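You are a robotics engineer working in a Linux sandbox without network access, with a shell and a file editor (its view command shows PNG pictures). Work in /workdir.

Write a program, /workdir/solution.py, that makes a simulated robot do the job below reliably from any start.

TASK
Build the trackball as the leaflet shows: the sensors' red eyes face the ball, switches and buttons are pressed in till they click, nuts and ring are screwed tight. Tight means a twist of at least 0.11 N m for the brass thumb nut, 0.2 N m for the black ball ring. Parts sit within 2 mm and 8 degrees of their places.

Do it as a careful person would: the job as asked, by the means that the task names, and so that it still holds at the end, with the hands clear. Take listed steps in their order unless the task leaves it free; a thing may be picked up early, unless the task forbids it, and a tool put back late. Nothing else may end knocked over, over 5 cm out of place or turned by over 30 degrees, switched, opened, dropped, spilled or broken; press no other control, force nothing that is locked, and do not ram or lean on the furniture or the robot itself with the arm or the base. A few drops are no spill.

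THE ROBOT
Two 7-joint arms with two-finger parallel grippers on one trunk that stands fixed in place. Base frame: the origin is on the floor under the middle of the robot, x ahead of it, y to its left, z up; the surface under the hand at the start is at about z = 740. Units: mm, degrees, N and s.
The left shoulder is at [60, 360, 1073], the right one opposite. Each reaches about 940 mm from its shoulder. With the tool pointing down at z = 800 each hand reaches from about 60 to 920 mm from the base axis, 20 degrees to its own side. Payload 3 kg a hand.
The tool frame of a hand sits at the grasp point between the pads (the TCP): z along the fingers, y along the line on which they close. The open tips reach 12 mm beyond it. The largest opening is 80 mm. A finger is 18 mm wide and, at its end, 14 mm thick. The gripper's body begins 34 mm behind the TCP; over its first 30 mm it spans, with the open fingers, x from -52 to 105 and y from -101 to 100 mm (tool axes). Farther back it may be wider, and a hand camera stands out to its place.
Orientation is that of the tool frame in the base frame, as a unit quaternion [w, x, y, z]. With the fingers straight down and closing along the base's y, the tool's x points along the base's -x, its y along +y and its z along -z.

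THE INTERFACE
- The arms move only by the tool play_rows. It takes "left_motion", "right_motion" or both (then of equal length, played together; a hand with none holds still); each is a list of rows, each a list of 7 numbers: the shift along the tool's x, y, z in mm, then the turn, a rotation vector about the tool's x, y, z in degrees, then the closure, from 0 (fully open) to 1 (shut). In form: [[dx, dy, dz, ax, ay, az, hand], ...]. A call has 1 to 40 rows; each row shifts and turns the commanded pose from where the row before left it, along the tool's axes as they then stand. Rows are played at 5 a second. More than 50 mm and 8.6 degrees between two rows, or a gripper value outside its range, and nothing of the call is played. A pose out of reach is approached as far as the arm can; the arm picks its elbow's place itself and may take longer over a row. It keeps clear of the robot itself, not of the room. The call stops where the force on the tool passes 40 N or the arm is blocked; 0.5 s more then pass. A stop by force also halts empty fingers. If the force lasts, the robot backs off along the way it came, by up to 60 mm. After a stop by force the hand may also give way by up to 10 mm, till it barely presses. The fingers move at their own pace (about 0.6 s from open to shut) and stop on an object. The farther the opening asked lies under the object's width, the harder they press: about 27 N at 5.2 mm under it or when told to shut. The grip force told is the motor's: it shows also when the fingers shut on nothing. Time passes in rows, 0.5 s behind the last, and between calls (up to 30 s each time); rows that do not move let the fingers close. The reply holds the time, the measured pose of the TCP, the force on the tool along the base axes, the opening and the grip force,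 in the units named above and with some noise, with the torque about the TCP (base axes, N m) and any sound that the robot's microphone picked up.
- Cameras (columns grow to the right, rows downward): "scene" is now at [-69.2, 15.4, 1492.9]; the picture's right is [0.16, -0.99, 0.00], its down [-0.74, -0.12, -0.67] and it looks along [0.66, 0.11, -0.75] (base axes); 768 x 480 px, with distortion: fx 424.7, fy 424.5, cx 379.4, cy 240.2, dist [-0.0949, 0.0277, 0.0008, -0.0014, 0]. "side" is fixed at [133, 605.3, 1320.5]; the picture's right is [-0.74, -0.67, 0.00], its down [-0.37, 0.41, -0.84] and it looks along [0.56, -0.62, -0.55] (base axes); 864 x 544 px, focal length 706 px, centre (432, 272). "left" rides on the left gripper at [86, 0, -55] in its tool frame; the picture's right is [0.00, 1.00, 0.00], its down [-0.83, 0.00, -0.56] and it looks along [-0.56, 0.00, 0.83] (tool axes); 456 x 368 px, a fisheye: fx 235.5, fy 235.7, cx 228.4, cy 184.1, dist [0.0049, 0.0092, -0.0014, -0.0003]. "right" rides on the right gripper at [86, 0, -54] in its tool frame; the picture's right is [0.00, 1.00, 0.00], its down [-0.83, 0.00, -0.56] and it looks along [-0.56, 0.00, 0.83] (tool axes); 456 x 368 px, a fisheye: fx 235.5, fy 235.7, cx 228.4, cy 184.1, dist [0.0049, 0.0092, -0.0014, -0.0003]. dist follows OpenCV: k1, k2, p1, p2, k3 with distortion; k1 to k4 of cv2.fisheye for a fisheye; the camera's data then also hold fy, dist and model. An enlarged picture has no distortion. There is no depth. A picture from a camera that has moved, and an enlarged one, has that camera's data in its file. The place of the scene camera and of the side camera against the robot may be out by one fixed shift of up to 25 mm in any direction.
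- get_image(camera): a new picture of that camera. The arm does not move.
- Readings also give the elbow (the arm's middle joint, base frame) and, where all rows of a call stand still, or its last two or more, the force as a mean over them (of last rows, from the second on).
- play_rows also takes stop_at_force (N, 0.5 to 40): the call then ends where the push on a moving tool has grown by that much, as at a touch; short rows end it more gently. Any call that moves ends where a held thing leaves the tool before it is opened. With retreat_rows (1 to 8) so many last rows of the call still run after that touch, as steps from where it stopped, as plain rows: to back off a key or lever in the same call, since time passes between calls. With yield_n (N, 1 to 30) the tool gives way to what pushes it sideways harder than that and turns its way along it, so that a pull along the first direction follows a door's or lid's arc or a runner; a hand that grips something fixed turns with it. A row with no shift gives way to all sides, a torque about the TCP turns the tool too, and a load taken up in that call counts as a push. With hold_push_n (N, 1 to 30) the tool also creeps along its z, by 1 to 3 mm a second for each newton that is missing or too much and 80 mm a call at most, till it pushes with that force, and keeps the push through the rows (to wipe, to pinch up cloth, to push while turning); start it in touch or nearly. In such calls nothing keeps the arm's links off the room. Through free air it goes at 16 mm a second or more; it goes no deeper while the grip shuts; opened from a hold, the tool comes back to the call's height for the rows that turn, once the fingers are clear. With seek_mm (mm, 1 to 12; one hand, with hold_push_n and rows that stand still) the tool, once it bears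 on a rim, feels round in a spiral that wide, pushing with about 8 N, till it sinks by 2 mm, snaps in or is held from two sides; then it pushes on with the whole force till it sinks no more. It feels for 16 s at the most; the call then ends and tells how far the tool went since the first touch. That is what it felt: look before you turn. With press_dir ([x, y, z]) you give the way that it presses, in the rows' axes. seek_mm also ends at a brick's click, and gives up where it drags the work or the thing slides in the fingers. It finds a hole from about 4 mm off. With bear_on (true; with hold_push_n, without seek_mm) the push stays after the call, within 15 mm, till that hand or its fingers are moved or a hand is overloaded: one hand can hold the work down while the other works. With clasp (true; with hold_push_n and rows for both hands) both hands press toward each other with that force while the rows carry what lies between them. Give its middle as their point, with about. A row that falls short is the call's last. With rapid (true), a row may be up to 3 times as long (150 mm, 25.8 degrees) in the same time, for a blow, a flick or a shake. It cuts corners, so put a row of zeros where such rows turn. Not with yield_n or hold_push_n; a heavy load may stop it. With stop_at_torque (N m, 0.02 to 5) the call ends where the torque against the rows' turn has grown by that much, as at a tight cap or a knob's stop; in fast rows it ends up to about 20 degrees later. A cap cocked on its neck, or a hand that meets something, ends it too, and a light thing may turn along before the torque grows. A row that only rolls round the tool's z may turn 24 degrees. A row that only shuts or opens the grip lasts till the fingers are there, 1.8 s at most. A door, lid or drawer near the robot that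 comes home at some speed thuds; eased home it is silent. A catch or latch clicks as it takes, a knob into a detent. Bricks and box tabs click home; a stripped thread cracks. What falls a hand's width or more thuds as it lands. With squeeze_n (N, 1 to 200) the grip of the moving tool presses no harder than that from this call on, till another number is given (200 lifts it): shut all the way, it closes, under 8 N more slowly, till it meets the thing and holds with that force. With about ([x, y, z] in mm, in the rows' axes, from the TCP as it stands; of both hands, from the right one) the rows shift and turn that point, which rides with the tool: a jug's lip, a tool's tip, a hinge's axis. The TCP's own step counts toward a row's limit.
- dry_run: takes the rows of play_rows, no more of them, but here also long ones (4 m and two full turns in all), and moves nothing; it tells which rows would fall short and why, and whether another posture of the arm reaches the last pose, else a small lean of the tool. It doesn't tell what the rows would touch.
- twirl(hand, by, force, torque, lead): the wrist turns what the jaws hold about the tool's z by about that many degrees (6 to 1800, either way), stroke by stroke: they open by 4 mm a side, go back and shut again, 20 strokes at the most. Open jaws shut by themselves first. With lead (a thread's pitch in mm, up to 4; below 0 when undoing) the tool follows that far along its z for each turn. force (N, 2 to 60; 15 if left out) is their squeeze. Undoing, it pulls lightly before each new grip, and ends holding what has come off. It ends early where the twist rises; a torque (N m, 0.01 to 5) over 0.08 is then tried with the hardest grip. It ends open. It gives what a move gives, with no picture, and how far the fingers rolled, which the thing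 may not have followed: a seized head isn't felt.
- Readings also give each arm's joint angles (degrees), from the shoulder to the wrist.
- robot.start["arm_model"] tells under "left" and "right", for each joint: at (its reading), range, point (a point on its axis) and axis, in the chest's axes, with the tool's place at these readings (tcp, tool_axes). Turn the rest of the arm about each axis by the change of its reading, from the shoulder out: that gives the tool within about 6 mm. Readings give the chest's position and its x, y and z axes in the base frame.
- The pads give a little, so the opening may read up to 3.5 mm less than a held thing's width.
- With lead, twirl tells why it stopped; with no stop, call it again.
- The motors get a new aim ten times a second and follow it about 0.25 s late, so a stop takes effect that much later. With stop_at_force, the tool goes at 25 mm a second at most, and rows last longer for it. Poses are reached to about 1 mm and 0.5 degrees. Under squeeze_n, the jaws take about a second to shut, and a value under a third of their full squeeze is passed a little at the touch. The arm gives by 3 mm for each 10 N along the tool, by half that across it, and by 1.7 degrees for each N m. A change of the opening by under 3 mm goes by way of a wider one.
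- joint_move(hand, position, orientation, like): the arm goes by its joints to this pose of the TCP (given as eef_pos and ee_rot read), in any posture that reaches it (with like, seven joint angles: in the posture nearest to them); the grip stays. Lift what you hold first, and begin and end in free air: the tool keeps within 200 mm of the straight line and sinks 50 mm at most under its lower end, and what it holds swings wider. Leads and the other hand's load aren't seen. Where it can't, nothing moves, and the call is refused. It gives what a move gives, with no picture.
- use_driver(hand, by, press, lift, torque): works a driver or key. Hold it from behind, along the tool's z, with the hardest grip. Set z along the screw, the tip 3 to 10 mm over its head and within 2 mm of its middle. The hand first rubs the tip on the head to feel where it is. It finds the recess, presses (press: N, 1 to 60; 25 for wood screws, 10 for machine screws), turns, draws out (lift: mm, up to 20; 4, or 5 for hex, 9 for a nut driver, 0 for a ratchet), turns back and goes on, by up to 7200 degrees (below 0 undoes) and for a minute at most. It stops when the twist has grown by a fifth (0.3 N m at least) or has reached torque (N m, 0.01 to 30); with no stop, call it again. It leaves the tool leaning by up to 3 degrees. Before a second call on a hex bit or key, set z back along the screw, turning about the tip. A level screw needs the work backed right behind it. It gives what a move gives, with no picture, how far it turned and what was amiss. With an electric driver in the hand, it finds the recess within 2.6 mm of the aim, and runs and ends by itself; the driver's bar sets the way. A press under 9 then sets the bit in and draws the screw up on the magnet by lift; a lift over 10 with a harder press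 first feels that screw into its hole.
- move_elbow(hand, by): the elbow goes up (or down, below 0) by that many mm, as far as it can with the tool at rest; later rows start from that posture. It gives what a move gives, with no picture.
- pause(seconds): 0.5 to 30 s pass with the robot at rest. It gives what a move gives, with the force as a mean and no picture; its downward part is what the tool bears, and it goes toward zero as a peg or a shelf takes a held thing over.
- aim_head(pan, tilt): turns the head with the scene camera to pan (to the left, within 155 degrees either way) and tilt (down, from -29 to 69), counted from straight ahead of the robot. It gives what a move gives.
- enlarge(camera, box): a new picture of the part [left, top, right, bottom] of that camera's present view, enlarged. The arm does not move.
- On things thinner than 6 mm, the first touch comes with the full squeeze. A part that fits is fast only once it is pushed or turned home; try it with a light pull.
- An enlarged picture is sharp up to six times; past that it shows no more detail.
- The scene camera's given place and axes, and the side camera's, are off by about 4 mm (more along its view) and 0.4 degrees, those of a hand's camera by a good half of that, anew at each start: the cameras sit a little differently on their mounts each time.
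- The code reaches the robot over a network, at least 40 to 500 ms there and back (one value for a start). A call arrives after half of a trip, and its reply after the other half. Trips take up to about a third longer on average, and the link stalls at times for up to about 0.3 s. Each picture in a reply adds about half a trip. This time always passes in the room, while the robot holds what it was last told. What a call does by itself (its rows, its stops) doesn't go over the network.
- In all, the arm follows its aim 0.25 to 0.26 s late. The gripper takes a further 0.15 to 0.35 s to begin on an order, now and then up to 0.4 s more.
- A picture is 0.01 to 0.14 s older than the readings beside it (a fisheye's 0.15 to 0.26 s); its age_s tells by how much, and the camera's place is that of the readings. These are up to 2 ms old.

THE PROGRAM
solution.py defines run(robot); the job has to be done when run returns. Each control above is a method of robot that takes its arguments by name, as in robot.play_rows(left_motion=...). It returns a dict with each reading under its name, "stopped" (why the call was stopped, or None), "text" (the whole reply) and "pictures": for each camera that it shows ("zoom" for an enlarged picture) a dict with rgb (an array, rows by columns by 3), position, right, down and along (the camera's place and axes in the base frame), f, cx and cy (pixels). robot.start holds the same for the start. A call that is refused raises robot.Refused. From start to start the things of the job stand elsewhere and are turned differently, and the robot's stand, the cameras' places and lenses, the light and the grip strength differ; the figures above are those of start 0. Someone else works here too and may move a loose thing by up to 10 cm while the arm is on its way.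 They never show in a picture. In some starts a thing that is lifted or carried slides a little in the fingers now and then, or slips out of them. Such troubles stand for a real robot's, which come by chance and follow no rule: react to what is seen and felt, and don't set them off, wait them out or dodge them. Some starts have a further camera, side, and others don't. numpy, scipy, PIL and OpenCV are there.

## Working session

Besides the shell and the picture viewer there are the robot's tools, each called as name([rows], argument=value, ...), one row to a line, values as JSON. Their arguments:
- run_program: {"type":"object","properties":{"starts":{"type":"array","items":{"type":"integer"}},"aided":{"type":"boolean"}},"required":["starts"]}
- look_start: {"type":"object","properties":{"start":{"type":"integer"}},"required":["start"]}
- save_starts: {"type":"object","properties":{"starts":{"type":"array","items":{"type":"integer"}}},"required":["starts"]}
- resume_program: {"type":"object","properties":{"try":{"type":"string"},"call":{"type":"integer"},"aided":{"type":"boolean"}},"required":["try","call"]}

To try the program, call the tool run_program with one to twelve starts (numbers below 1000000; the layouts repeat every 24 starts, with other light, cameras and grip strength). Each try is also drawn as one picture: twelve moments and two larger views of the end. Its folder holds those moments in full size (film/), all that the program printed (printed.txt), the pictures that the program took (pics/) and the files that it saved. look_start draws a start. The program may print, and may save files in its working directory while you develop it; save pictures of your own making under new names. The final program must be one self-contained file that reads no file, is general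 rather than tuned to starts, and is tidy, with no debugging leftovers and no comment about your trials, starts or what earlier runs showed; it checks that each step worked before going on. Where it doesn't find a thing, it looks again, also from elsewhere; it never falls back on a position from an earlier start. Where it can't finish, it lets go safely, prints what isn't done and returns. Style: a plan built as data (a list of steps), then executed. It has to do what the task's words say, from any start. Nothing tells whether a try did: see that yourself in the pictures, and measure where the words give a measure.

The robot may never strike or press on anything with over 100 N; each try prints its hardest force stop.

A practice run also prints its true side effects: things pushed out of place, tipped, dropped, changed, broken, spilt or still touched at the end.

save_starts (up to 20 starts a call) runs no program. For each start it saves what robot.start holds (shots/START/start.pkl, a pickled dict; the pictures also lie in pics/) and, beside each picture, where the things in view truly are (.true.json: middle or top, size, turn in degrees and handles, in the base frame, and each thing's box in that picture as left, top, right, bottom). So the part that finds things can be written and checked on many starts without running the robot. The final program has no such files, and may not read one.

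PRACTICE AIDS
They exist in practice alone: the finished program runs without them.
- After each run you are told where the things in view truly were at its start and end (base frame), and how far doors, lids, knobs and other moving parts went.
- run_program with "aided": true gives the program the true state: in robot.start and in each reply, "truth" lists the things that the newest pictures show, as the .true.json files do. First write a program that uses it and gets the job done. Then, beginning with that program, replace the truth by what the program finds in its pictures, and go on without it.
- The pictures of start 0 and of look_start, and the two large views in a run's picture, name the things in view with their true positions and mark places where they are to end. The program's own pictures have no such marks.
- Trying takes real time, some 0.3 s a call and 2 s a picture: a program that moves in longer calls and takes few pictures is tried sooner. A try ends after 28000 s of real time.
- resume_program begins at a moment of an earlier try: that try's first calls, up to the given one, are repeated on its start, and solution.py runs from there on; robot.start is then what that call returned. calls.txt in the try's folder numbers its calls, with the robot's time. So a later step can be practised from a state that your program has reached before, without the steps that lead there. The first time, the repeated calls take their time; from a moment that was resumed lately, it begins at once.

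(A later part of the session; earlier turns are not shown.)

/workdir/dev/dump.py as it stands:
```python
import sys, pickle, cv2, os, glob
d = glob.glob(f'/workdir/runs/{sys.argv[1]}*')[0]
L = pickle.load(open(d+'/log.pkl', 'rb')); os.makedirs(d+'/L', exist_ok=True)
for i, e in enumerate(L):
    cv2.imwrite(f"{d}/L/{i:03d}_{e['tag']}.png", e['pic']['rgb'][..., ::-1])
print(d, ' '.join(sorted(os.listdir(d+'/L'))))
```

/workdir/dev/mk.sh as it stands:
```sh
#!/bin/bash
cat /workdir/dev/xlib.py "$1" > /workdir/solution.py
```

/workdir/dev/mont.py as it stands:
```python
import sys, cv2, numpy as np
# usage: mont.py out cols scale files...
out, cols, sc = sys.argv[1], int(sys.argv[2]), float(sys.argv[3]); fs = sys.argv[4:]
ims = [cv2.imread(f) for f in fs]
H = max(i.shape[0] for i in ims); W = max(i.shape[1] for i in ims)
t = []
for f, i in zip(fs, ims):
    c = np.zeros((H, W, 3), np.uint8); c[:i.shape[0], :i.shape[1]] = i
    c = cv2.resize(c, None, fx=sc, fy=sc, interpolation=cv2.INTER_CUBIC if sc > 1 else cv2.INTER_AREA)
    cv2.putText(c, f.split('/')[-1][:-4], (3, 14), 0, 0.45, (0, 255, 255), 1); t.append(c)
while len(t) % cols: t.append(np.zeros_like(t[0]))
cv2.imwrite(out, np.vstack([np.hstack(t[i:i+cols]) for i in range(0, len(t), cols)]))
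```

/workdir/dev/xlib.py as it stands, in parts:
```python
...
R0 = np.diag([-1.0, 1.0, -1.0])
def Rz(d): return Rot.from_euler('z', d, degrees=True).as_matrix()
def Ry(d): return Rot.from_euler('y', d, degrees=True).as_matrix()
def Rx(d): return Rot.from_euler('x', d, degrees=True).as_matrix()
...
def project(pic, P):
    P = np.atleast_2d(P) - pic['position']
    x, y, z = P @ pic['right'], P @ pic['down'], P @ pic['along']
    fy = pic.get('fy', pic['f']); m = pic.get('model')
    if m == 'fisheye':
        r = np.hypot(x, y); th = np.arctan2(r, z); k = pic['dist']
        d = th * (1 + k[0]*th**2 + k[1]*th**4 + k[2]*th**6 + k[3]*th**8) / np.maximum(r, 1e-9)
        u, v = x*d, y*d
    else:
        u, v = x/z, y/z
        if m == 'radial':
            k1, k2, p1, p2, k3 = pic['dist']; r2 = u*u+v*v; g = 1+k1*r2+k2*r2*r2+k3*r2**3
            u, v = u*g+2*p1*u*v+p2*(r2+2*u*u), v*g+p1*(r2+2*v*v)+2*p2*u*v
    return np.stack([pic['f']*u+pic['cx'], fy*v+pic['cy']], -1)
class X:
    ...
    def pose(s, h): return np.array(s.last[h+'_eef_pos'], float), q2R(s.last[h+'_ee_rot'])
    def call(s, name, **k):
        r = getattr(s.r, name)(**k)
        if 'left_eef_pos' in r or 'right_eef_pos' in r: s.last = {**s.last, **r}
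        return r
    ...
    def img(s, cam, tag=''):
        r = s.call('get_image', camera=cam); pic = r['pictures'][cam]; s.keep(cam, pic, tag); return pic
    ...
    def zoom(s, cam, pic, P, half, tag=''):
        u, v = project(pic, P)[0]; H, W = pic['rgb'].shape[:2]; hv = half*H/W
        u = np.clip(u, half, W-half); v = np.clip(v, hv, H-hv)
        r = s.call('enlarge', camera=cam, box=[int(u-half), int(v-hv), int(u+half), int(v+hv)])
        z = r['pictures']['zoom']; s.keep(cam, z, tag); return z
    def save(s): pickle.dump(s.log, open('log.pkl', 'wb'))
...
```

View /workdir/pics/a.png

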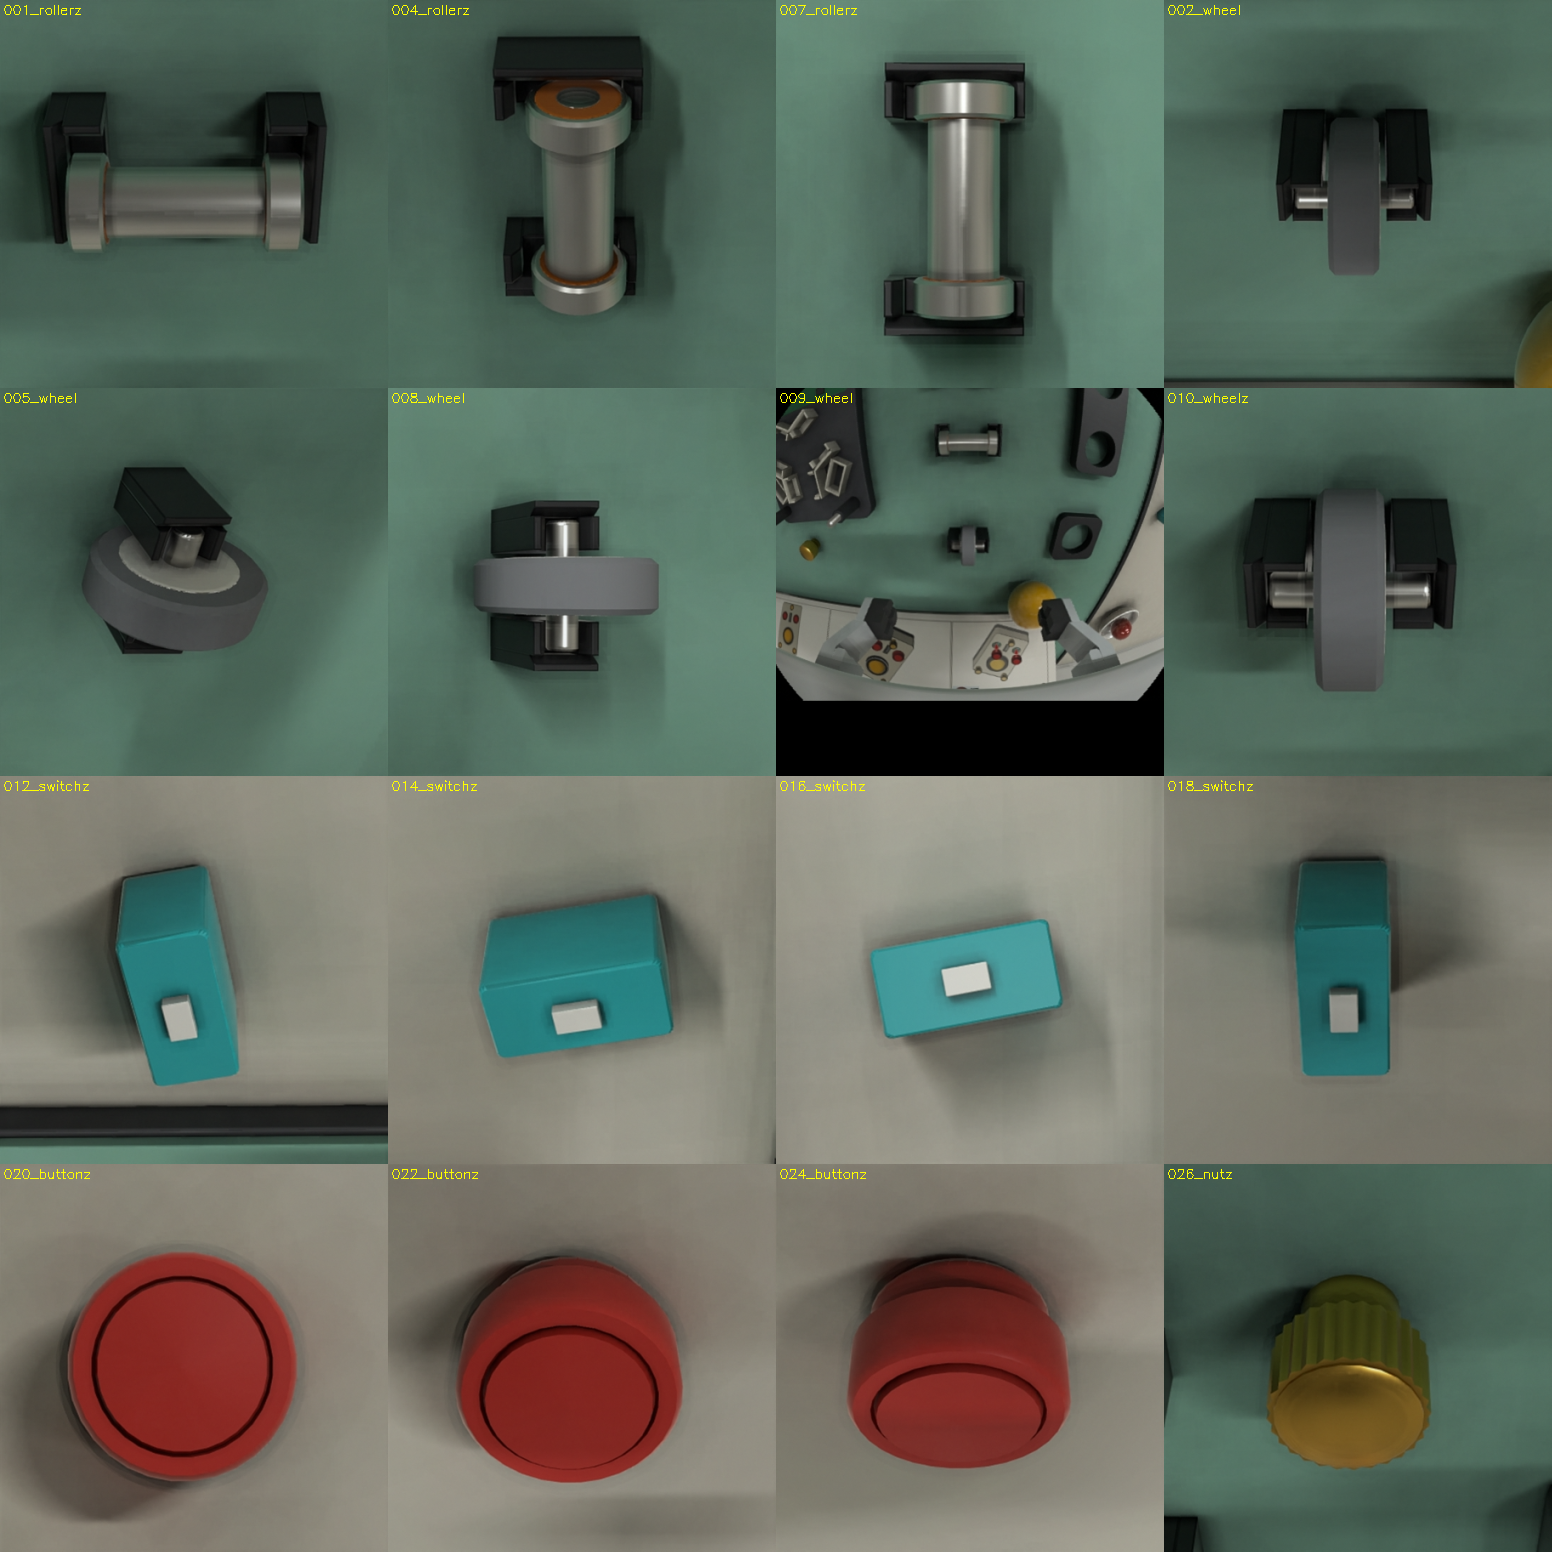

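```bash
cd /workdir; p=runs/004_start0; python3 -c "
import cv2
i=cv2.imread('$p/pics/003_zoom.png'); cv2.imwrite('pics/s4.png',i[:456,150:606])"; python3 dev/mont.py pics/a.png 4 0.85 $p/L/*sensorz* $p/L/*ringz*  $p/L/*coverz* $p/L/*coverhole* pics/s4.png
```

```text
(no output)
```

View /workdir/pics/a.png

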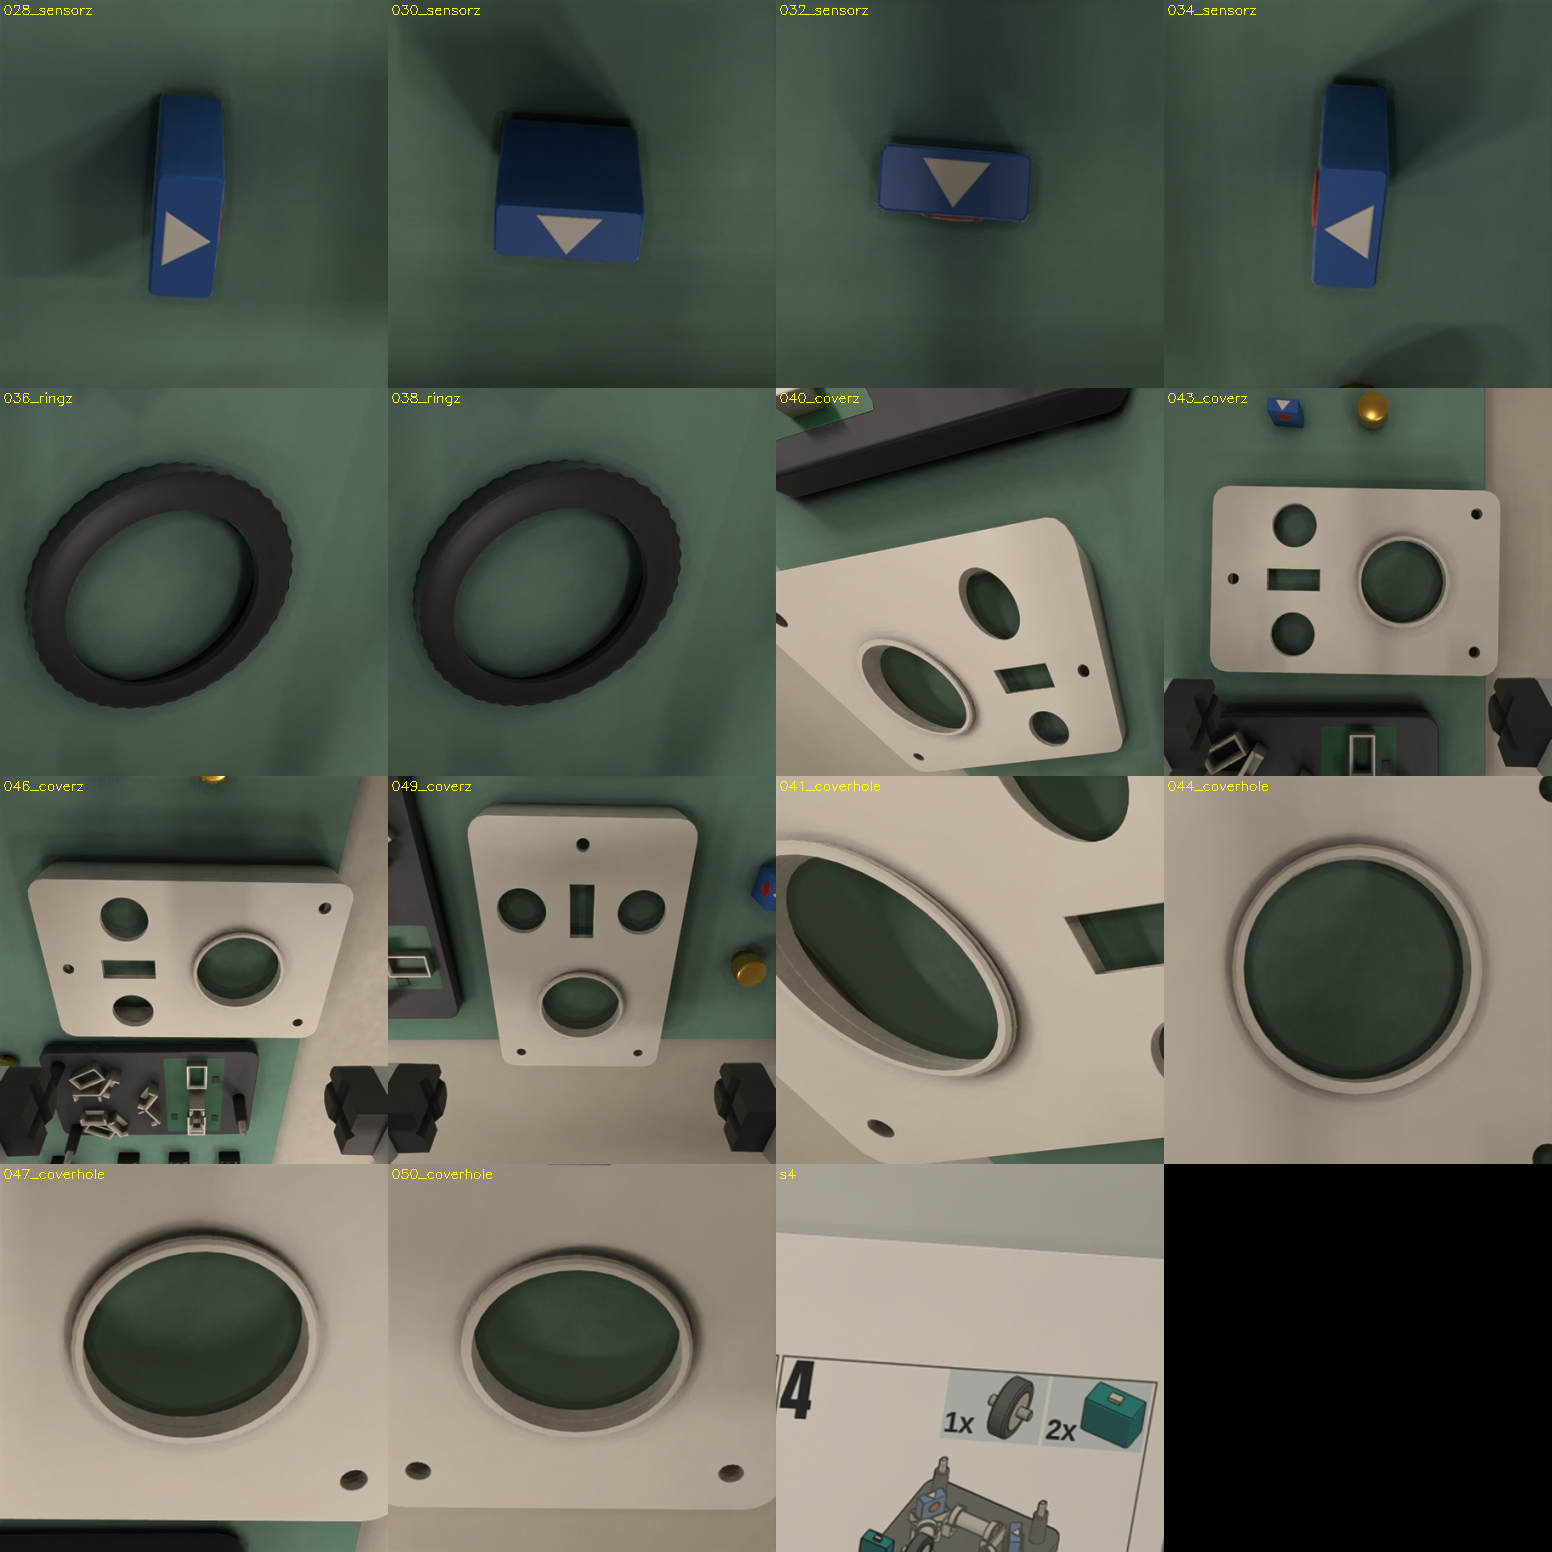

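```bash
cd /workdir
cat > dev/vt.py <<'E'
import sys; sys.path.insert(0, '/workdir/dev')
from xlib import *
import glob
def load(run): return pickle.load(open(glob.glob(f'/workdir/runs/{run}*')[0]+'/log.pkl', 'rb'))
def rectify(pic, c, z, hx, hy, s=8, grid=10):
    # rows: +x up ; cols: +y left
    xs = c[0] + hx - np.arange(int(2*hx*s))/s; ys = c[1] + hy - np.arange(int(2*hy*s))/s
    Xg, Yg = np.meshgrid(xs, ys, indexing='ij')
    uv = project(pic, np.stack([Xg.ravel(), Yg.ravel(), np.full(Xg.size, z)], 1)).reshape(*Xg.shape, 2).astype(np.float32)
    im = cv2.remap(pic['rgb'], uv[..., 0], uv[..., 1], cv2.INTER_CUBIC)[..., ::-1].copy()
    if grid:
        o = im.copy()
        for g in range(-200, 201, grid):
            r = int((hx-g)*s); k = int((hy-g)*s)
            cv2.line(o, (0, r), (im.shape[1], r), (0, 255, 255), 1); cv2.line(o, (k, 0), (k, im.shape[0]), (0, 255, 255), 1)
        im = cv2.addWeighted(im, .75, o, .25, 0)
        for g in range(-200, 201, grid):
            r = int((hx-g)*s); k = int((hy-g)*s)
            cv2.putText(im, str(g), (0, r), 0, .4, (0, 255, 255)); cv2.putText(im, str(g), (k, 10), 0, .4, (0, 255, 255))
    return im
def ray(pic, uv):
    uv = np.atleast_2d(uv).astype(float)
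    d = ((uv[:, :1]-pic['cx'])/pic['f'])*pic['right'] + ((uv[:, 1:]-pic['cy'])/pic['f'])*pic['down'] + pic['along']
    return d/np.linalg.norm(d, axis=1, keepdims=True)
def tri(obs):
    A = np.zeros((3, 3)); b = np.zeros(3)
    for pic, uv in obs:
        d = ray(pic, uv)[0]; M = np.eye(3)-np.outer(d, d); A += M; b += M@pic['position']
    P = np.linalg.solve(A, b)
    return P, [float(np.linalg.norm(project(p, P)[0]-uv)) for p, uv in obs]
E
python3 - <<'E'
import sys; sys.path.insert(0,'dev')
from vt import *
L=load('003'); print([(i,e['tag']) for i,e in enumerate(L)])
P={e['tag']:e['pic'] for e in L}
T=lambda a,b,ox,oy:np.array([a-ox,b-oy])/1.15
z0,z1,z2,z4=P['base0z'],P['base1z'],P['base2z'],P['base4z']
z3=P['base3z']
print('socket corner',tri([(z0,T(349,179,0,0)),(z1,T(362,1227,0,1048)),(z2,T(678,1228,524,1048)),(z3,T(1211,1219,1048,1048))]))
print('chip',tri([(z0,T(311,162,0,0)),(z1,T(320,1205,0,1048)),(z2,T(663,1267,524,1048)),(z3,T(1193,1261,1048,1048))]))
print('post near',tri([(z0,T(249,100,0,0)),(z1,T(242,1186,0,1048)),(z2,T(607,1369,524,1048)),(z3,T(1119,1328,1048,1048))]))
print('post far l',tri([(z0,T(347,446,0,0)),(z1,T(337,1484,0,1048)),(z2,T(1004,1277,524,1048)),(z3,T(1510,1215,1048,1048))]))
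print('pocket corner',tri([(z0,T(352,361,0,0)),(z1,T(348,1397,0,1048)),(z2,T(899,1224,524,1048)),(z3,T(1414,1214,1048,1048))]))
print('seat corner',tri([(z0,T(279,406,0,0)),(z2,T(942,1312,524,1048)),(z3,T(1464,1296,1048,1048))]))
cv2.imwrite('pics/a.png',np.hstack([rectify(z0,(632,30),764,85,56,7),rectify(z3,(632,30),764,85,56,7)]))
E
```

```text
[(0, 'leaf'), (1, 'base0'), (2, 'base0z'), (3, 'baseq'), (4, 'baseq'), (5, 'baseq'), (6, 'baseq'), (7, 'base1'), (8, 'base1z'), (9, 'base2'), (10, 'base2z'), (11, 'base3'), (12, 'base3z'), (13, 'base4'), (14, 'base4z')]
socket corner (array([591.34,  61.53, 761.66]), [2.6000659927316465, 3.754726028211026, 3.051701137354987, 3.1464195603882543])
chip (array([583.56,  45.15, 760.74]), [3.120936884363253, 2.0249379892803634, 3.10877478601883, 2.3202563694683658])
post near (array([565.65,  19.31, 790.41]), [3.308296418943825, 3.9717424957016165, 3.7803863104801088, 3.5783531821638292])
post far l (array([699.51,  57.49, 789.94]), [3.1672350706604675, 1.3137204073471893, 2.3556315326312802, 3.030813334805153])
pocket corner (array([671.46,  63.34, 764.24]), [3.5042688369648443, 2.785542178520446, 5.92293808604446, 1.5708813223891942])
seat corner (array([689.8 ,  30.64, 769.45]), [3.4738656037110367, 1.884476832243254, 2.053957016802262])
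```

View /workdir/pics/a.png

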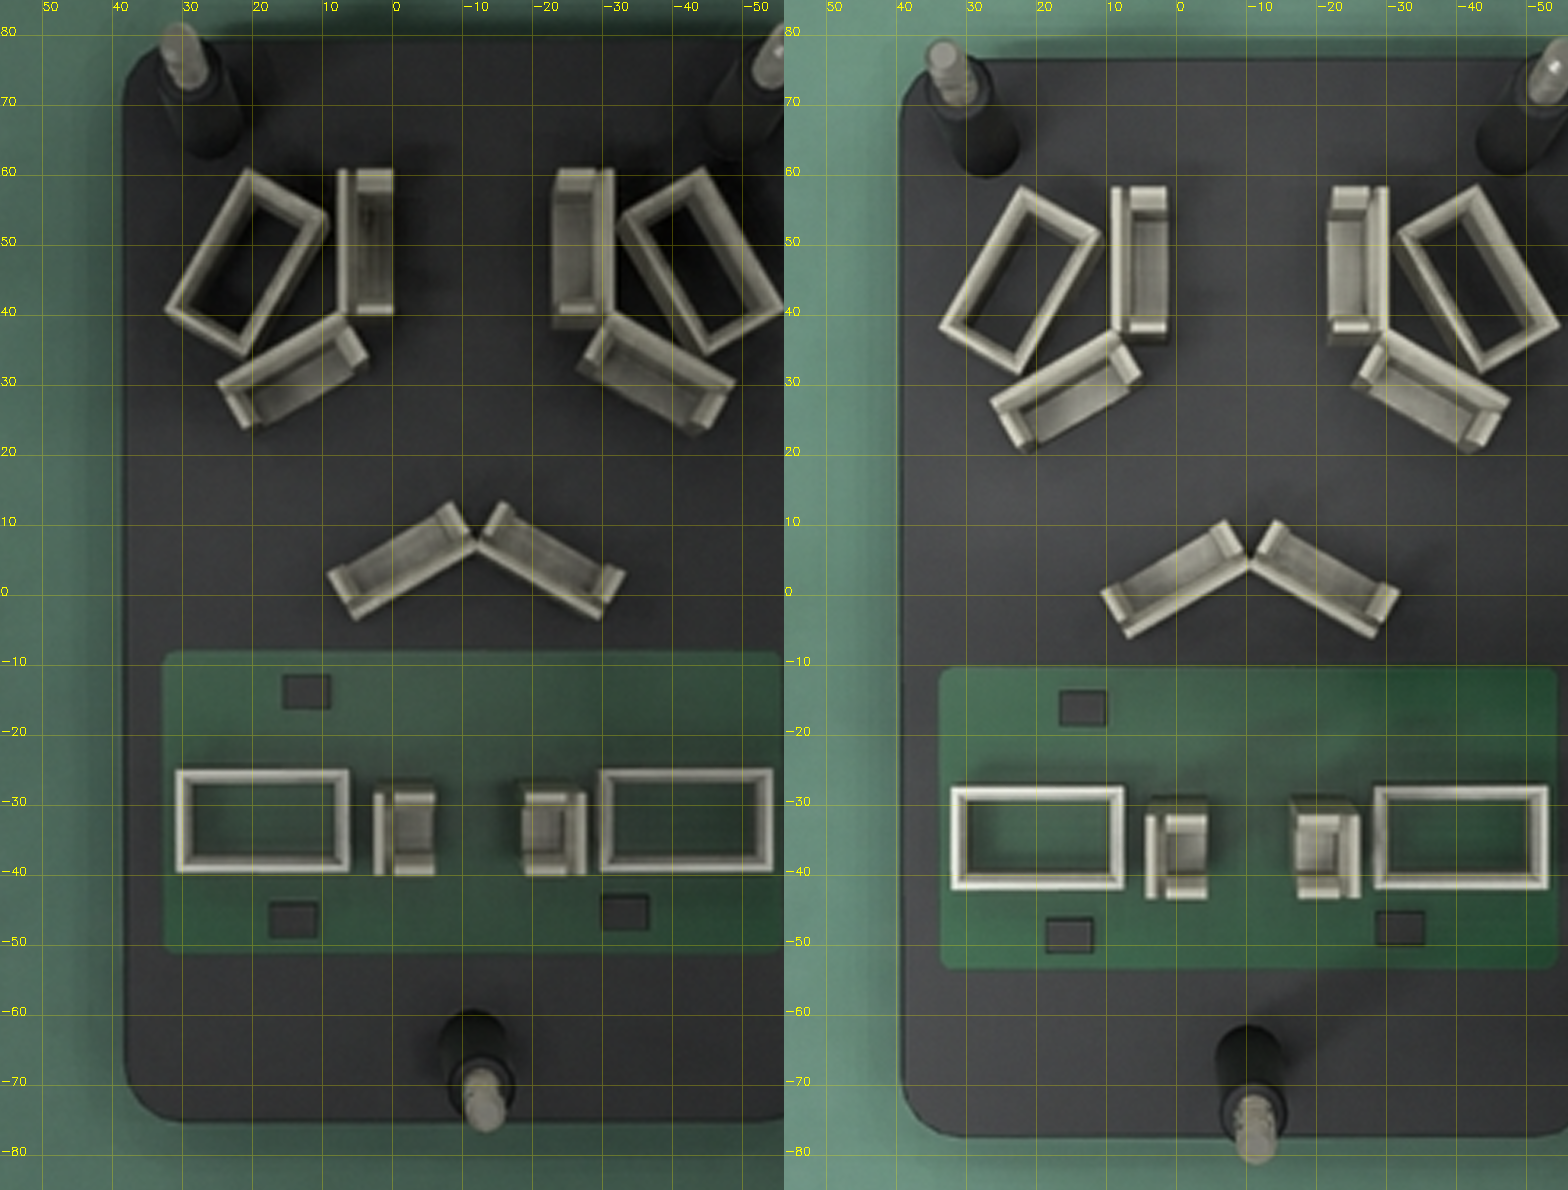

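```bash
cd /workdir; cat >> dev/xlib.py <<'E'
def ypr(yaw, pitch=0, roll=0): return Rz(yaw) @ Ry(pitch) @ Rx(roll) @ R0
def look_pos(P, dist, yaw, pitch, roll=0):
    R = ypr(yaw, pitch, roll)
    return np.array(P, float) - dist*(R @ np.array([-0.563, 0, 0.8265])) - R @ np.array([86, 0, -54.5])
class Y(X):
    def angles(s, h):
        p, R = s.pose(h); a = Rot.from_matrix(R @ R0).as_euler('ZYX', degrees=True)
        sg = 1 if h == 'left' else -1
        guess = sg*s.last[h+'_joint angles'][6] + np.degrees(np.arctan2(p[1]-sg*360, p[0]-60))
        a[0] += 360*np.round((guess-a[0])/360); return a
    def mv(s, h, p, a, step=40, astep=8, grip=None, still=0, **k):
        p0, Rc = s.pose(h); a0 = s.angles(h); p = np.array(p, float); a = np.array(list(a)+[0]*(3-len(a)), float)
        n = max(1, int(np.ceil(max(np.linalg.norm(p-p0)/step, np.linalg.norm(a-a0)/astep))))
        if grip is not None: s.grip[h] = grip
        rows = []
        for i in range(1, n+1):
            Rn = ypr(*(a0+(a-a0)*i/n))
            rows.append([*map(float, Rc.T@(p-p0)/n), *map(float, Rot.from_matrix(Rc.T@Rn).as_rotvec(degrees=True)), s.grip[h]]); Rc = Rn
        rows += [[0]*6+[s.grip[h]]]*still
        for i in range(0, len(rows), 40):
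            r = s.call('play_rows', **{h+'_motion': rows[i:i+40]}, **k)
            if r['stopped']: print('STOP', r['stopped']); break
        p1, R1 = s.pose(h)
        s.err = np.r_[p1-p, Rot.from_matrix(R1@ypr(*a).T).as_rotvec(degrees=True)]
        return r
E
cat > dev/e3.py <<'E'
def run(robot):
    x = Y(robot)
    B = np.array([632, 20, 760.])
    park = {'left': [480, 380, 1050], 'right': [480, -380, 1050]}
    x.mv('right', park['right'], [0])
    for h, sg in (('left', 1), ('right', -1)):
        for i, (d, yaw, pit, rol) in enumerate([(170, 0, 0, 0), (170, 0, 22, 0), (170, 60, 0, 0), (170, -45, 0, 0), (170, -90, 0, 0), (170, -90, 30, 0), (170, -135, 0, 0), (170, -180, 0, 0), (170, -180, 30, 0), (200, -225, 10, 0), (190, -60, -20, 0)]):
            a = [sg*yaw, pit, rol]
            p = look_pos(B, d, *a)
            r = x.mv(h, p, a, still=2); print(h, i, x.err, r[h+'_joint angles'])
            pic = x.img(h, f'{h}{i}')
            x.zoom(h, pic, B+[40, 0, 0], 75, f'{h}{i}a'); x.zoom(h, pic, B+[-35, 0, 0], 75, f'{h}{i}b')
        x.mv(h, park[h], [0])
    # positioning test
    rng = np.random.default_rng(0)
    for i in range(6):
        p = np.array([620, 40, 850])+rng.uniform(-30, 30, 3); a = [rng.uniform(-120, 30), 0, 0]
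        x.mv('left', p, a); print('pos', x.err)
        for j in range(3):
            x.mv('left', p, a); print('   ', x.err)
        x.call('pause', seconds=1); print('    pause', x.pose('left')[0]-p)
    for j in range(4):
        p0 = x.pose('left')[0]; x.call('play_rows', left_motion=[[0, 0, 0, 0, 0, 0, 0]]); print('zero row', x.pose('left')[0]-p0)
    for j in range(6):
        p0 = x.pose('left')[0]; x.call('play_rows', left_motion=[[0.2, 0, 0, 0, 0, 0, 0]]); print('0.2 row', x.pose('left')[1].T@(x.pose('left')[0]-p0))
    # the gripper itself
    for g in (0, 0.75, 1):
        x.mv('left', [520, 120, 900], [0], grip=g, still=5)
        pic = x.img('left', f'fing{g}'); x.zoom('left', pic, [520, 120, 900], 60, f'fingz{g}')
    for yaw in (0, -90):
        x.mv('left', [520, 120, 900], [yaw], grip=0.75, still=3)
        if yaw == 0: x.mv('right', [500, -110, 880], [90, -45], still=2)
        pic = x.img('right', f'hand{yaw}'); x.zoom('right', pic, [520, 120, 940], 130, f'handz{yaw}'); x.zoom('right', pic, [520, 120, 910], 40, f'handzz{yaw}')
    x.save()
E
dev/mk.sh dev/e3.py
```

```text
(no output)
```

run_program(starts=[0])

```text
start 0: the program ran to its end; ended at 165 s after 149 calls; force stops 0; side effects: none; picture: runs/005_start0/film.png
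truly, at the start (base frame, mm): steel roller middle [568.0, 138.0, 759.0], turned -90.0 degrees; steel roller middle [616.0, 138.0, 759.0], turned -90.0 degrees; steel roller middle [664.0, 138.0, 759.0], turned -90.0 degrees; blue sensor middle [745.0, -107.0, 757.0], turned -140.0 degrees; blue sensor middle [644.0, -209.0, 757.0], turned 175.0 degrees; grey scroll wheel middle [732.0, 138.0, 763.0], turned -90.0 degrees; trackball cover middle [603.0, -110.0, 762.0], turned 89.0 degrees; yellow ball middle [792.0, 195.0, 769.0], turned -137.0 degrees; teal click switch middle [495.0, 189.0, 749.0], turned -169.0 degrees; teal click switch middle [704.0, 339.0, 749.0], turned 129.0 degrees; brass thumb nut middle [566.0, 180.0, 756.0], turned 80.0 degrees; brass thumb nut middle [593.0, -210.0, 756.0], turned -56.0 degrees; brass thumb nut middle [741.0, -11.0, 756.0], turned 1.0 degrees; black ball ring middle [760.0, -166.0, 752.0], turned -90.0 degrees; red button middle [397.0, 170.0, 749.0], turned -17.0 degrees; red button middle [498.0, 286.0, 749.0], turned -108.0 degrees
truly, at the end (base frame, mm): steel roller middle [568.0, 138.0, 759.0], turned -90.0 degrees; steel roller middle [616.0, 138.0, 759.0], turned -90.0 degrees; steel roller middle [664.0, 138.0, 759.0], turned -90.0 degrees; blue sensor middle [745.0, -107.0, 757.0], turned -140.0 degrees; blue sensor middle [644.0, -209.0, 757.0], turned 175.0 degrees; grey scroll wheel middle [732.0, 138.0, 763.0], turned -90.0 degrees; trackball cover middle [603.0, -110.0, 762.0], turned 89.0 degrees; yellow ball middle [792.0, 195.0, 769.0], turned -137.0 degrees; teal click switch middle [495.0, 189.0, 749.0], turned -169.0 degrees; teal click switch middle [704.0, 339.0, 749.0], turned 129.0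 degrees; brass thumb nut middle [566.0, 180.0, 756.0], turned 80.0 degrees; brass thumb nut middle [593.0, -210.0, 756.0], turned -56.0 degrees; brass thumb nut middle [741.0, -11.0, 756.0], turned 1.0 degrees; black ball ring middle [760.0, -166.0, 752.0], turned -90.0 degrees; red button middle [397.0, 170.0, 749.0], turned -17.0 degrees; red button middle [498.0, 286.0, 749.0], turned -108.0 degrees

left 10 [-0.11  0.46  0.02 -0.06 -0.02  0.2 ] [3.1, 29.2, 23.9, 124.2, 3.0, 12.5, -40.1]
right 0 [-0.29  0.   -0.4   0.    0.    0.  ] [26.8, 39.0, 8.2, 96.7, -7.3, 44.8, 38.5]
right 1 [ 0.68 -0.3  -0.28  0.16  0.15  0.2 ] [22.6, 58.7, 12.1, 59.6, 0.7, 81.4, 30.1]
right 2 [ 0.25 -0.11  0.2   0.1  -0.06 -0.1 ] [37.4, 40.1, -3.4, 94.1, 3.1, 45.7, 92.7]
right 3 [ 0.27 -0.53 -0.11 -0.32 -0.13 -0.08] [19.9, 39.7, 15.5, 96.7, -14.3, 45.5, -2.9]
right 4 [-0.3   0.31 -0.4   0.08 -0.08 -0.16] [12.6, 42.0, 23.5, 95.4, -21.5, 47.0, -44.3]
right 5 [ 1.   -0.49  0.06  0.08  0.28  0.09] [34.7, 60.3, 12.6, 58.3, -32.3, 85.7, -37.8]
right 6 [-1.07  0.87  0.6   0.02 -0.26  0.23] [7.6, 45.0, 30.2, 92.9, -27.9, 49.5, -86.4]
right 7 [ 0.09 -0.3  -0.71 -0.23  0.11 -0.34] [3.1, 49.0, 37.1, 90.1, -34.9, 53.0, -127.4]
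right 8 [ 0.79  0.1   0.86  0.08 -0.02  0.14] [18.5, 34.6, 16.9, 111.5, -73.9, 25.0, -83.4]
right 9 [-1.52 -0.32 -0.14  0.2   0.02  0.01] [-5.9, 45.9, 44.8, 99.7, -43.0, 41.8, -166.6]
right 10 [ 0.59 -0.26  0.02 -0.25 -0.22 -0.  ] [8.8, 31.3, 21.5, 120.1, -0.8, 13.6, -33.5]
pos [-1.22 -0.29 -0.56  0.18  0.37 -0.22]
    [-0.42  0.81 -0.36 -0.27 -0.43 -0.32]
    [-0.42 -0.29 -0.26  0.23  0.28  0.2 ]
    [ 0.08  0.31  0.44 -0.22  0.14  0.29]
    pause [-0.12 -0.09  0.54]
pos [ 0.3  -0.47  0.2   0.09 -0.24  0.13]
    [-0.2   0.63  0.2   0.09 -0.24 -0.21]
    [ 0.   -0.77  0.4   0.03  0.34 -0.21]
    [-0.7   0.93  0.2   0.1  -0.12  0.25]
    pause [-0.2   0.83 -0.6 ]
pos [-0.52 -0.7  -0.45  0.02 -0.26 -0.25]
    [ 0.48  0.8  -0.35 -0.07  0.35  0.1 ]
    [-0.22 -0.1   0.75  0.02 -0.26  0.1 ]
    [ 0.08 -0.3  -1.15 -0.07  0.35  0.1 ]
    pause [ 0.18 -0.3  -0.85]
pos [ 0.36  0.18  0.42 -0.01 -0.16  0.09]
    [ 0.36  0.08  0.42 -0.01 -0.16 -0.16]
    [-0.94 -0.02 -0.68 -0.07  0.41 -0.16]
    [ 0.26  0.28  0.12 -0.08 -0.08 -0.16]
    pause [0.26 0.38 0.12]
pos [ 0.01 -0.19  0.82 -0.21 -0.15  0.14]
    [ 0.01 -0.09 -0.38 -0.05 -0.1   0.03]
    [ 0.11 -0.09 -0.18  0.36 -0.06 -0.02]
    [ 0.01 -0.39 -0.18 -0.19  0.36 -0.02]
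    pause [ 0.11 -0.09 -0.18]
pos [ 0.1   0.14  0.06 -0.07 -0.34  0.44]
    [ 0.3  -0.06  0.16 -0.09  0.14 -0.4 ]
    [ 0.1  -0.06  0.16  0.41  0.27  0.19]
    [-1.   -0.26 -0.24 -0.07 -0.34  0.08]
    pause [-0.9  -0.36 -0.24]
zero row [0.1 0.  0. ]
zero row [0. 0. 0.]
zero row [-0.1  0.   0. ]
zero row [0.1 0.  0. ]
0.2 row [0. 0. 0.]
0.2 row [ 0.09 -0.04 -0.  ]
0.2 row [-0.09  0.04  0.  ]
0.2 row [0. 0. 0.]
0.2 row [ 0.76  0.77 -0.2 ]
0.2 row [0. 0. 0.]
```

```bash
cd /workdir; python3 dev/dump.py 005 >/dev/null; p=runs/005_start0; cat $p/printed.txt; python3 dev/mont.py pics/a.png 4 0.85 $p/L/*fing* $p/L/*hand*
```

```text
left 0 [-0.19  0.2  -0.4   0.    0.    0.  ] [24.8, 35.7, 6.9, 102.5, -6.0, 42.2, 34.9]
left 1 [-0.02 -0.4   1.42 -0.04 -0.21 -0.22] [20.2, 53.1, 10.5, 69.3, 1.6, 77.5, 27.1]
left 2 [ 0.15 -0.19  0.1   0.16 -0.04  0.16] [35.8, 36.9, -4.7, 99.9, 4.0, 43.4, 89.3]
left 3 [-0.23  0.53 -0.11 -0.19  0.45  0.08] [16.9, 36.5, 14.8, 102.3, -12.3, 43.2, -7.0]
left 4 [ 0.6  -0.61 -0.21  0.24 -0.08  0.08] [9.9, 38.7, 22.4, 100.7, -20.2, 44.6, -47.5]
left 5 [-0.3   0.69  0.16 -0.    0.16  0.04] [31.2, 53.2, 12.0, 71.4, -32.5, 79.6, -37.0]
left 6 [ 0.33 -0.57  0.29 -0.27 -0.24 -0.08] [3.8, 41.6, 29.6, 98.8, -26.7, 46.4, -89.2]
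left 7 [-0.11  0.5  -0.3   0.11  0.23 -0.23] [-1.4, 45.5, 37.0, 96.3, -34.0, 50.2, -130.3]
left 8 [-0.21  0.2  -0.54  0.02 -0.27  0.36] [16.8, 31.8, 14.2, 116.1, -77.6, 21.4, -81.1]
left 9 [ 0.08 -1.18  0.26 -0.22 -0.11 -0.36] [-10.7, 43.0, 45.2, 104.8, -41.9, 39.2, -169.7]
left 10 [-0.11  0.46  0.02 -0.06 -0.02  0.2 ] [3.1, 29.2, 23.9, 124.2, 3.0, 12.5, -40.1]
right 0 [-0.29  0.   -0.4   0.    0.    0.  ] [26.8, 39.0, 8.2, 96.7, -7.3, 44.8, 38.5]
right 1 [ 0.68 -0.3  -0.28  0.16  0.15  0.2 ] [22.6, 58.7, 12.1, 59.6, 0.7, 81.4, 30.1]
right 2 [ 0.25 -0.11  0.2   0.1  -0.06 -0.1 ] [37.4, 40.1, -3.4, 94.1, 3.1, 45.7, 92.7]
right 3 [ 0.27 -0.53 -0.11 -0.32 -0.13 -0.08] [19.9, 39.7, 15.5, 96.7, -14.3, 45.5, -2.9]
right 4 [-0.3   0.31 -0.4   0.08 -0.08 -0.16] [12.6, 42.0, 23.5, 95.4, -21.5, 47.0, -44.3]
right 5 [ 1.   -0.49  0.06  0.08  0.28  0.09] [34.7, 60.3, 12.6, 58.3, -32.3, 85.7, -37.8]
right 6 [-1.07  0.87  0.6   0.02 -0.26  0.23] [7.6, 45.0, 30.2, 92.9, -27.9, 49.5, -86.4]
right 7 [ 0.09 -0.3  -0.71 -0.23  0.11 -0.34] [3.1, 49.0, 37.1, 90.1, -34.9, 53.0, -127.4]
right 8 [ 0.79  0.1   0.86  0.08 -0.02  0.14] [18.5, 34.6, 16.9, 111.5, -73.9, 25.0, -83.4]
right 9 [-1.52 -0.32 -0.14  0.2   0.02  0.01] [-5.9, 45.9, 44.8, 99.7, -43.0, 41.8, -166.6]
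right 10 [ 0.59 -0.26  0.02 -0.25 -0.22 -0.  ] [8.8, 31.3, 21.5, 120.1, -0.8, 13.6, -33.5]
pos [-1.22 -0.29 -0.56  0.18  0.37 -0.22]
    [-0.42  0.81 -0.36 -0.27 -0.43 -0.32]
    [-0.42 -0.29 -0.26  0.23  0.28  0.2 ]
    [ 0.08  0.31  0.44 -0.22  0.14  0.29]
    pause [-0.12 -0.09  0.54]
pos [ 0.3  -0.47  0.2   0.09 -0.24  0.13]
    [-0.2   0.63  0.2   0.09 -0.24 -0.21]
    [ 0.   -0.77  0.4   0.03  0.34 -0.21]
    [-0.7   0.93  0.2   0.1  -0.12  0.25]
    pause [-0.2   0.83 -0.6 ]
pos [-0.52 -0.7  -0.45  0.02 -0.26 -0.25]
    [ 0.48  0.8  -0.35 -0.07  0.35  0.1 ]
    [-0.22 -0.1   0.75  0.02 -0.26  0.1 ]
    [ 0.08 -0.3  -1.15 -0.07  0.35  0.1 ]
    pause [ 0.18 -0.3  -0.85]
pos [ 0.36  0.18  0.42 -0.01 -0.16  0.09]
    [ 0.36  0.08  0.42 -0.01 -0.16 -0.16]
    [-0.94 -0.02 -0.68 -0.07  0.41 -0.16]
    [ 0.26  0.28  0.12 -0.08 -0.08 -0.16]
    pause [0.26 0.38 0.12]
pos [ 0.01 -0.19  0.82 -0.21 -0.15  0.14]
    [ 0.01 -0.09 -0.38 -0.05 -0.1   0.03]
    [ 0.11 -0.09 -0.18  0.36 -0.06 -0.02]
    [ 0.01 -0.39 -0.18 -0.19  0.36 -0.02]
    pause [ 0.11 -0.09 -0.18]
pos [ 0.1   0.14  0.06 -0.07 -0.34  0.44]
    [ 0.3  -0.06  0.16 -0.09  0.14 -0.4 ]
    [ 0.1  -0.06  0.16  0.41  0.27  0.19]
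    [-1.   -0.26 -0.24 -0.07 -0.34  0.08]
    pause [-0.9  -0.36 -0.24]
zero row [0.1 0.  0. ]
zero row [0. 0. 0.]
zero row [-0.1  0.   0. ]
zero row [0.1 0.  0. ]
0.2 row [0. 0. 0.]
0.2 row [ 0.09 -0.04 -0.  ]
0.2 row [-0.09  0.04  0.  ]
0.2 row [0. 0. 0.]
0.2 row [ 0.76  0.77 -0.2 ]
0.2 row [0. 0. 0.]
```

View /workdir/pics/a.png

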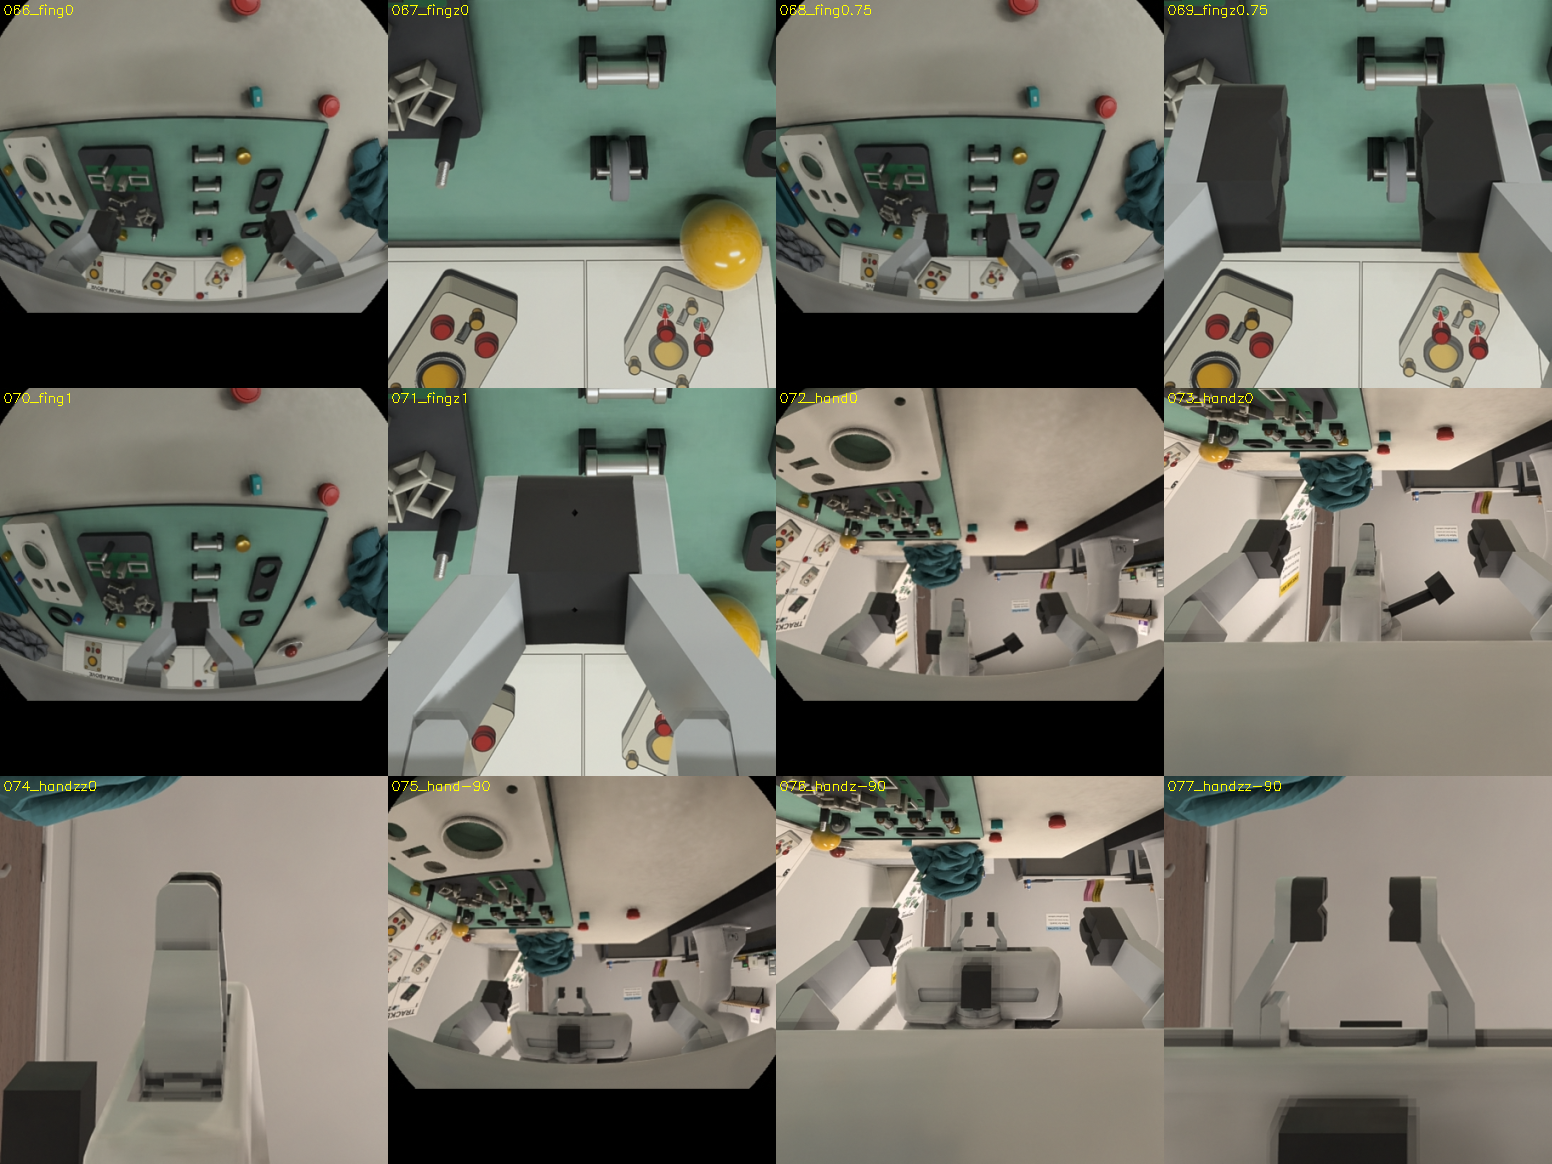

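```bash
cd /workdir; p=runs/005_start0; python3 dev/mont.py pics/a.png 3 1.15 $p/L/*left0a* $p/L/*left5a* $p/L/*left10a* $p/L/*left0b* $p/L/*left5b* $p/L/*left10b*
```

```text
(no output)
```

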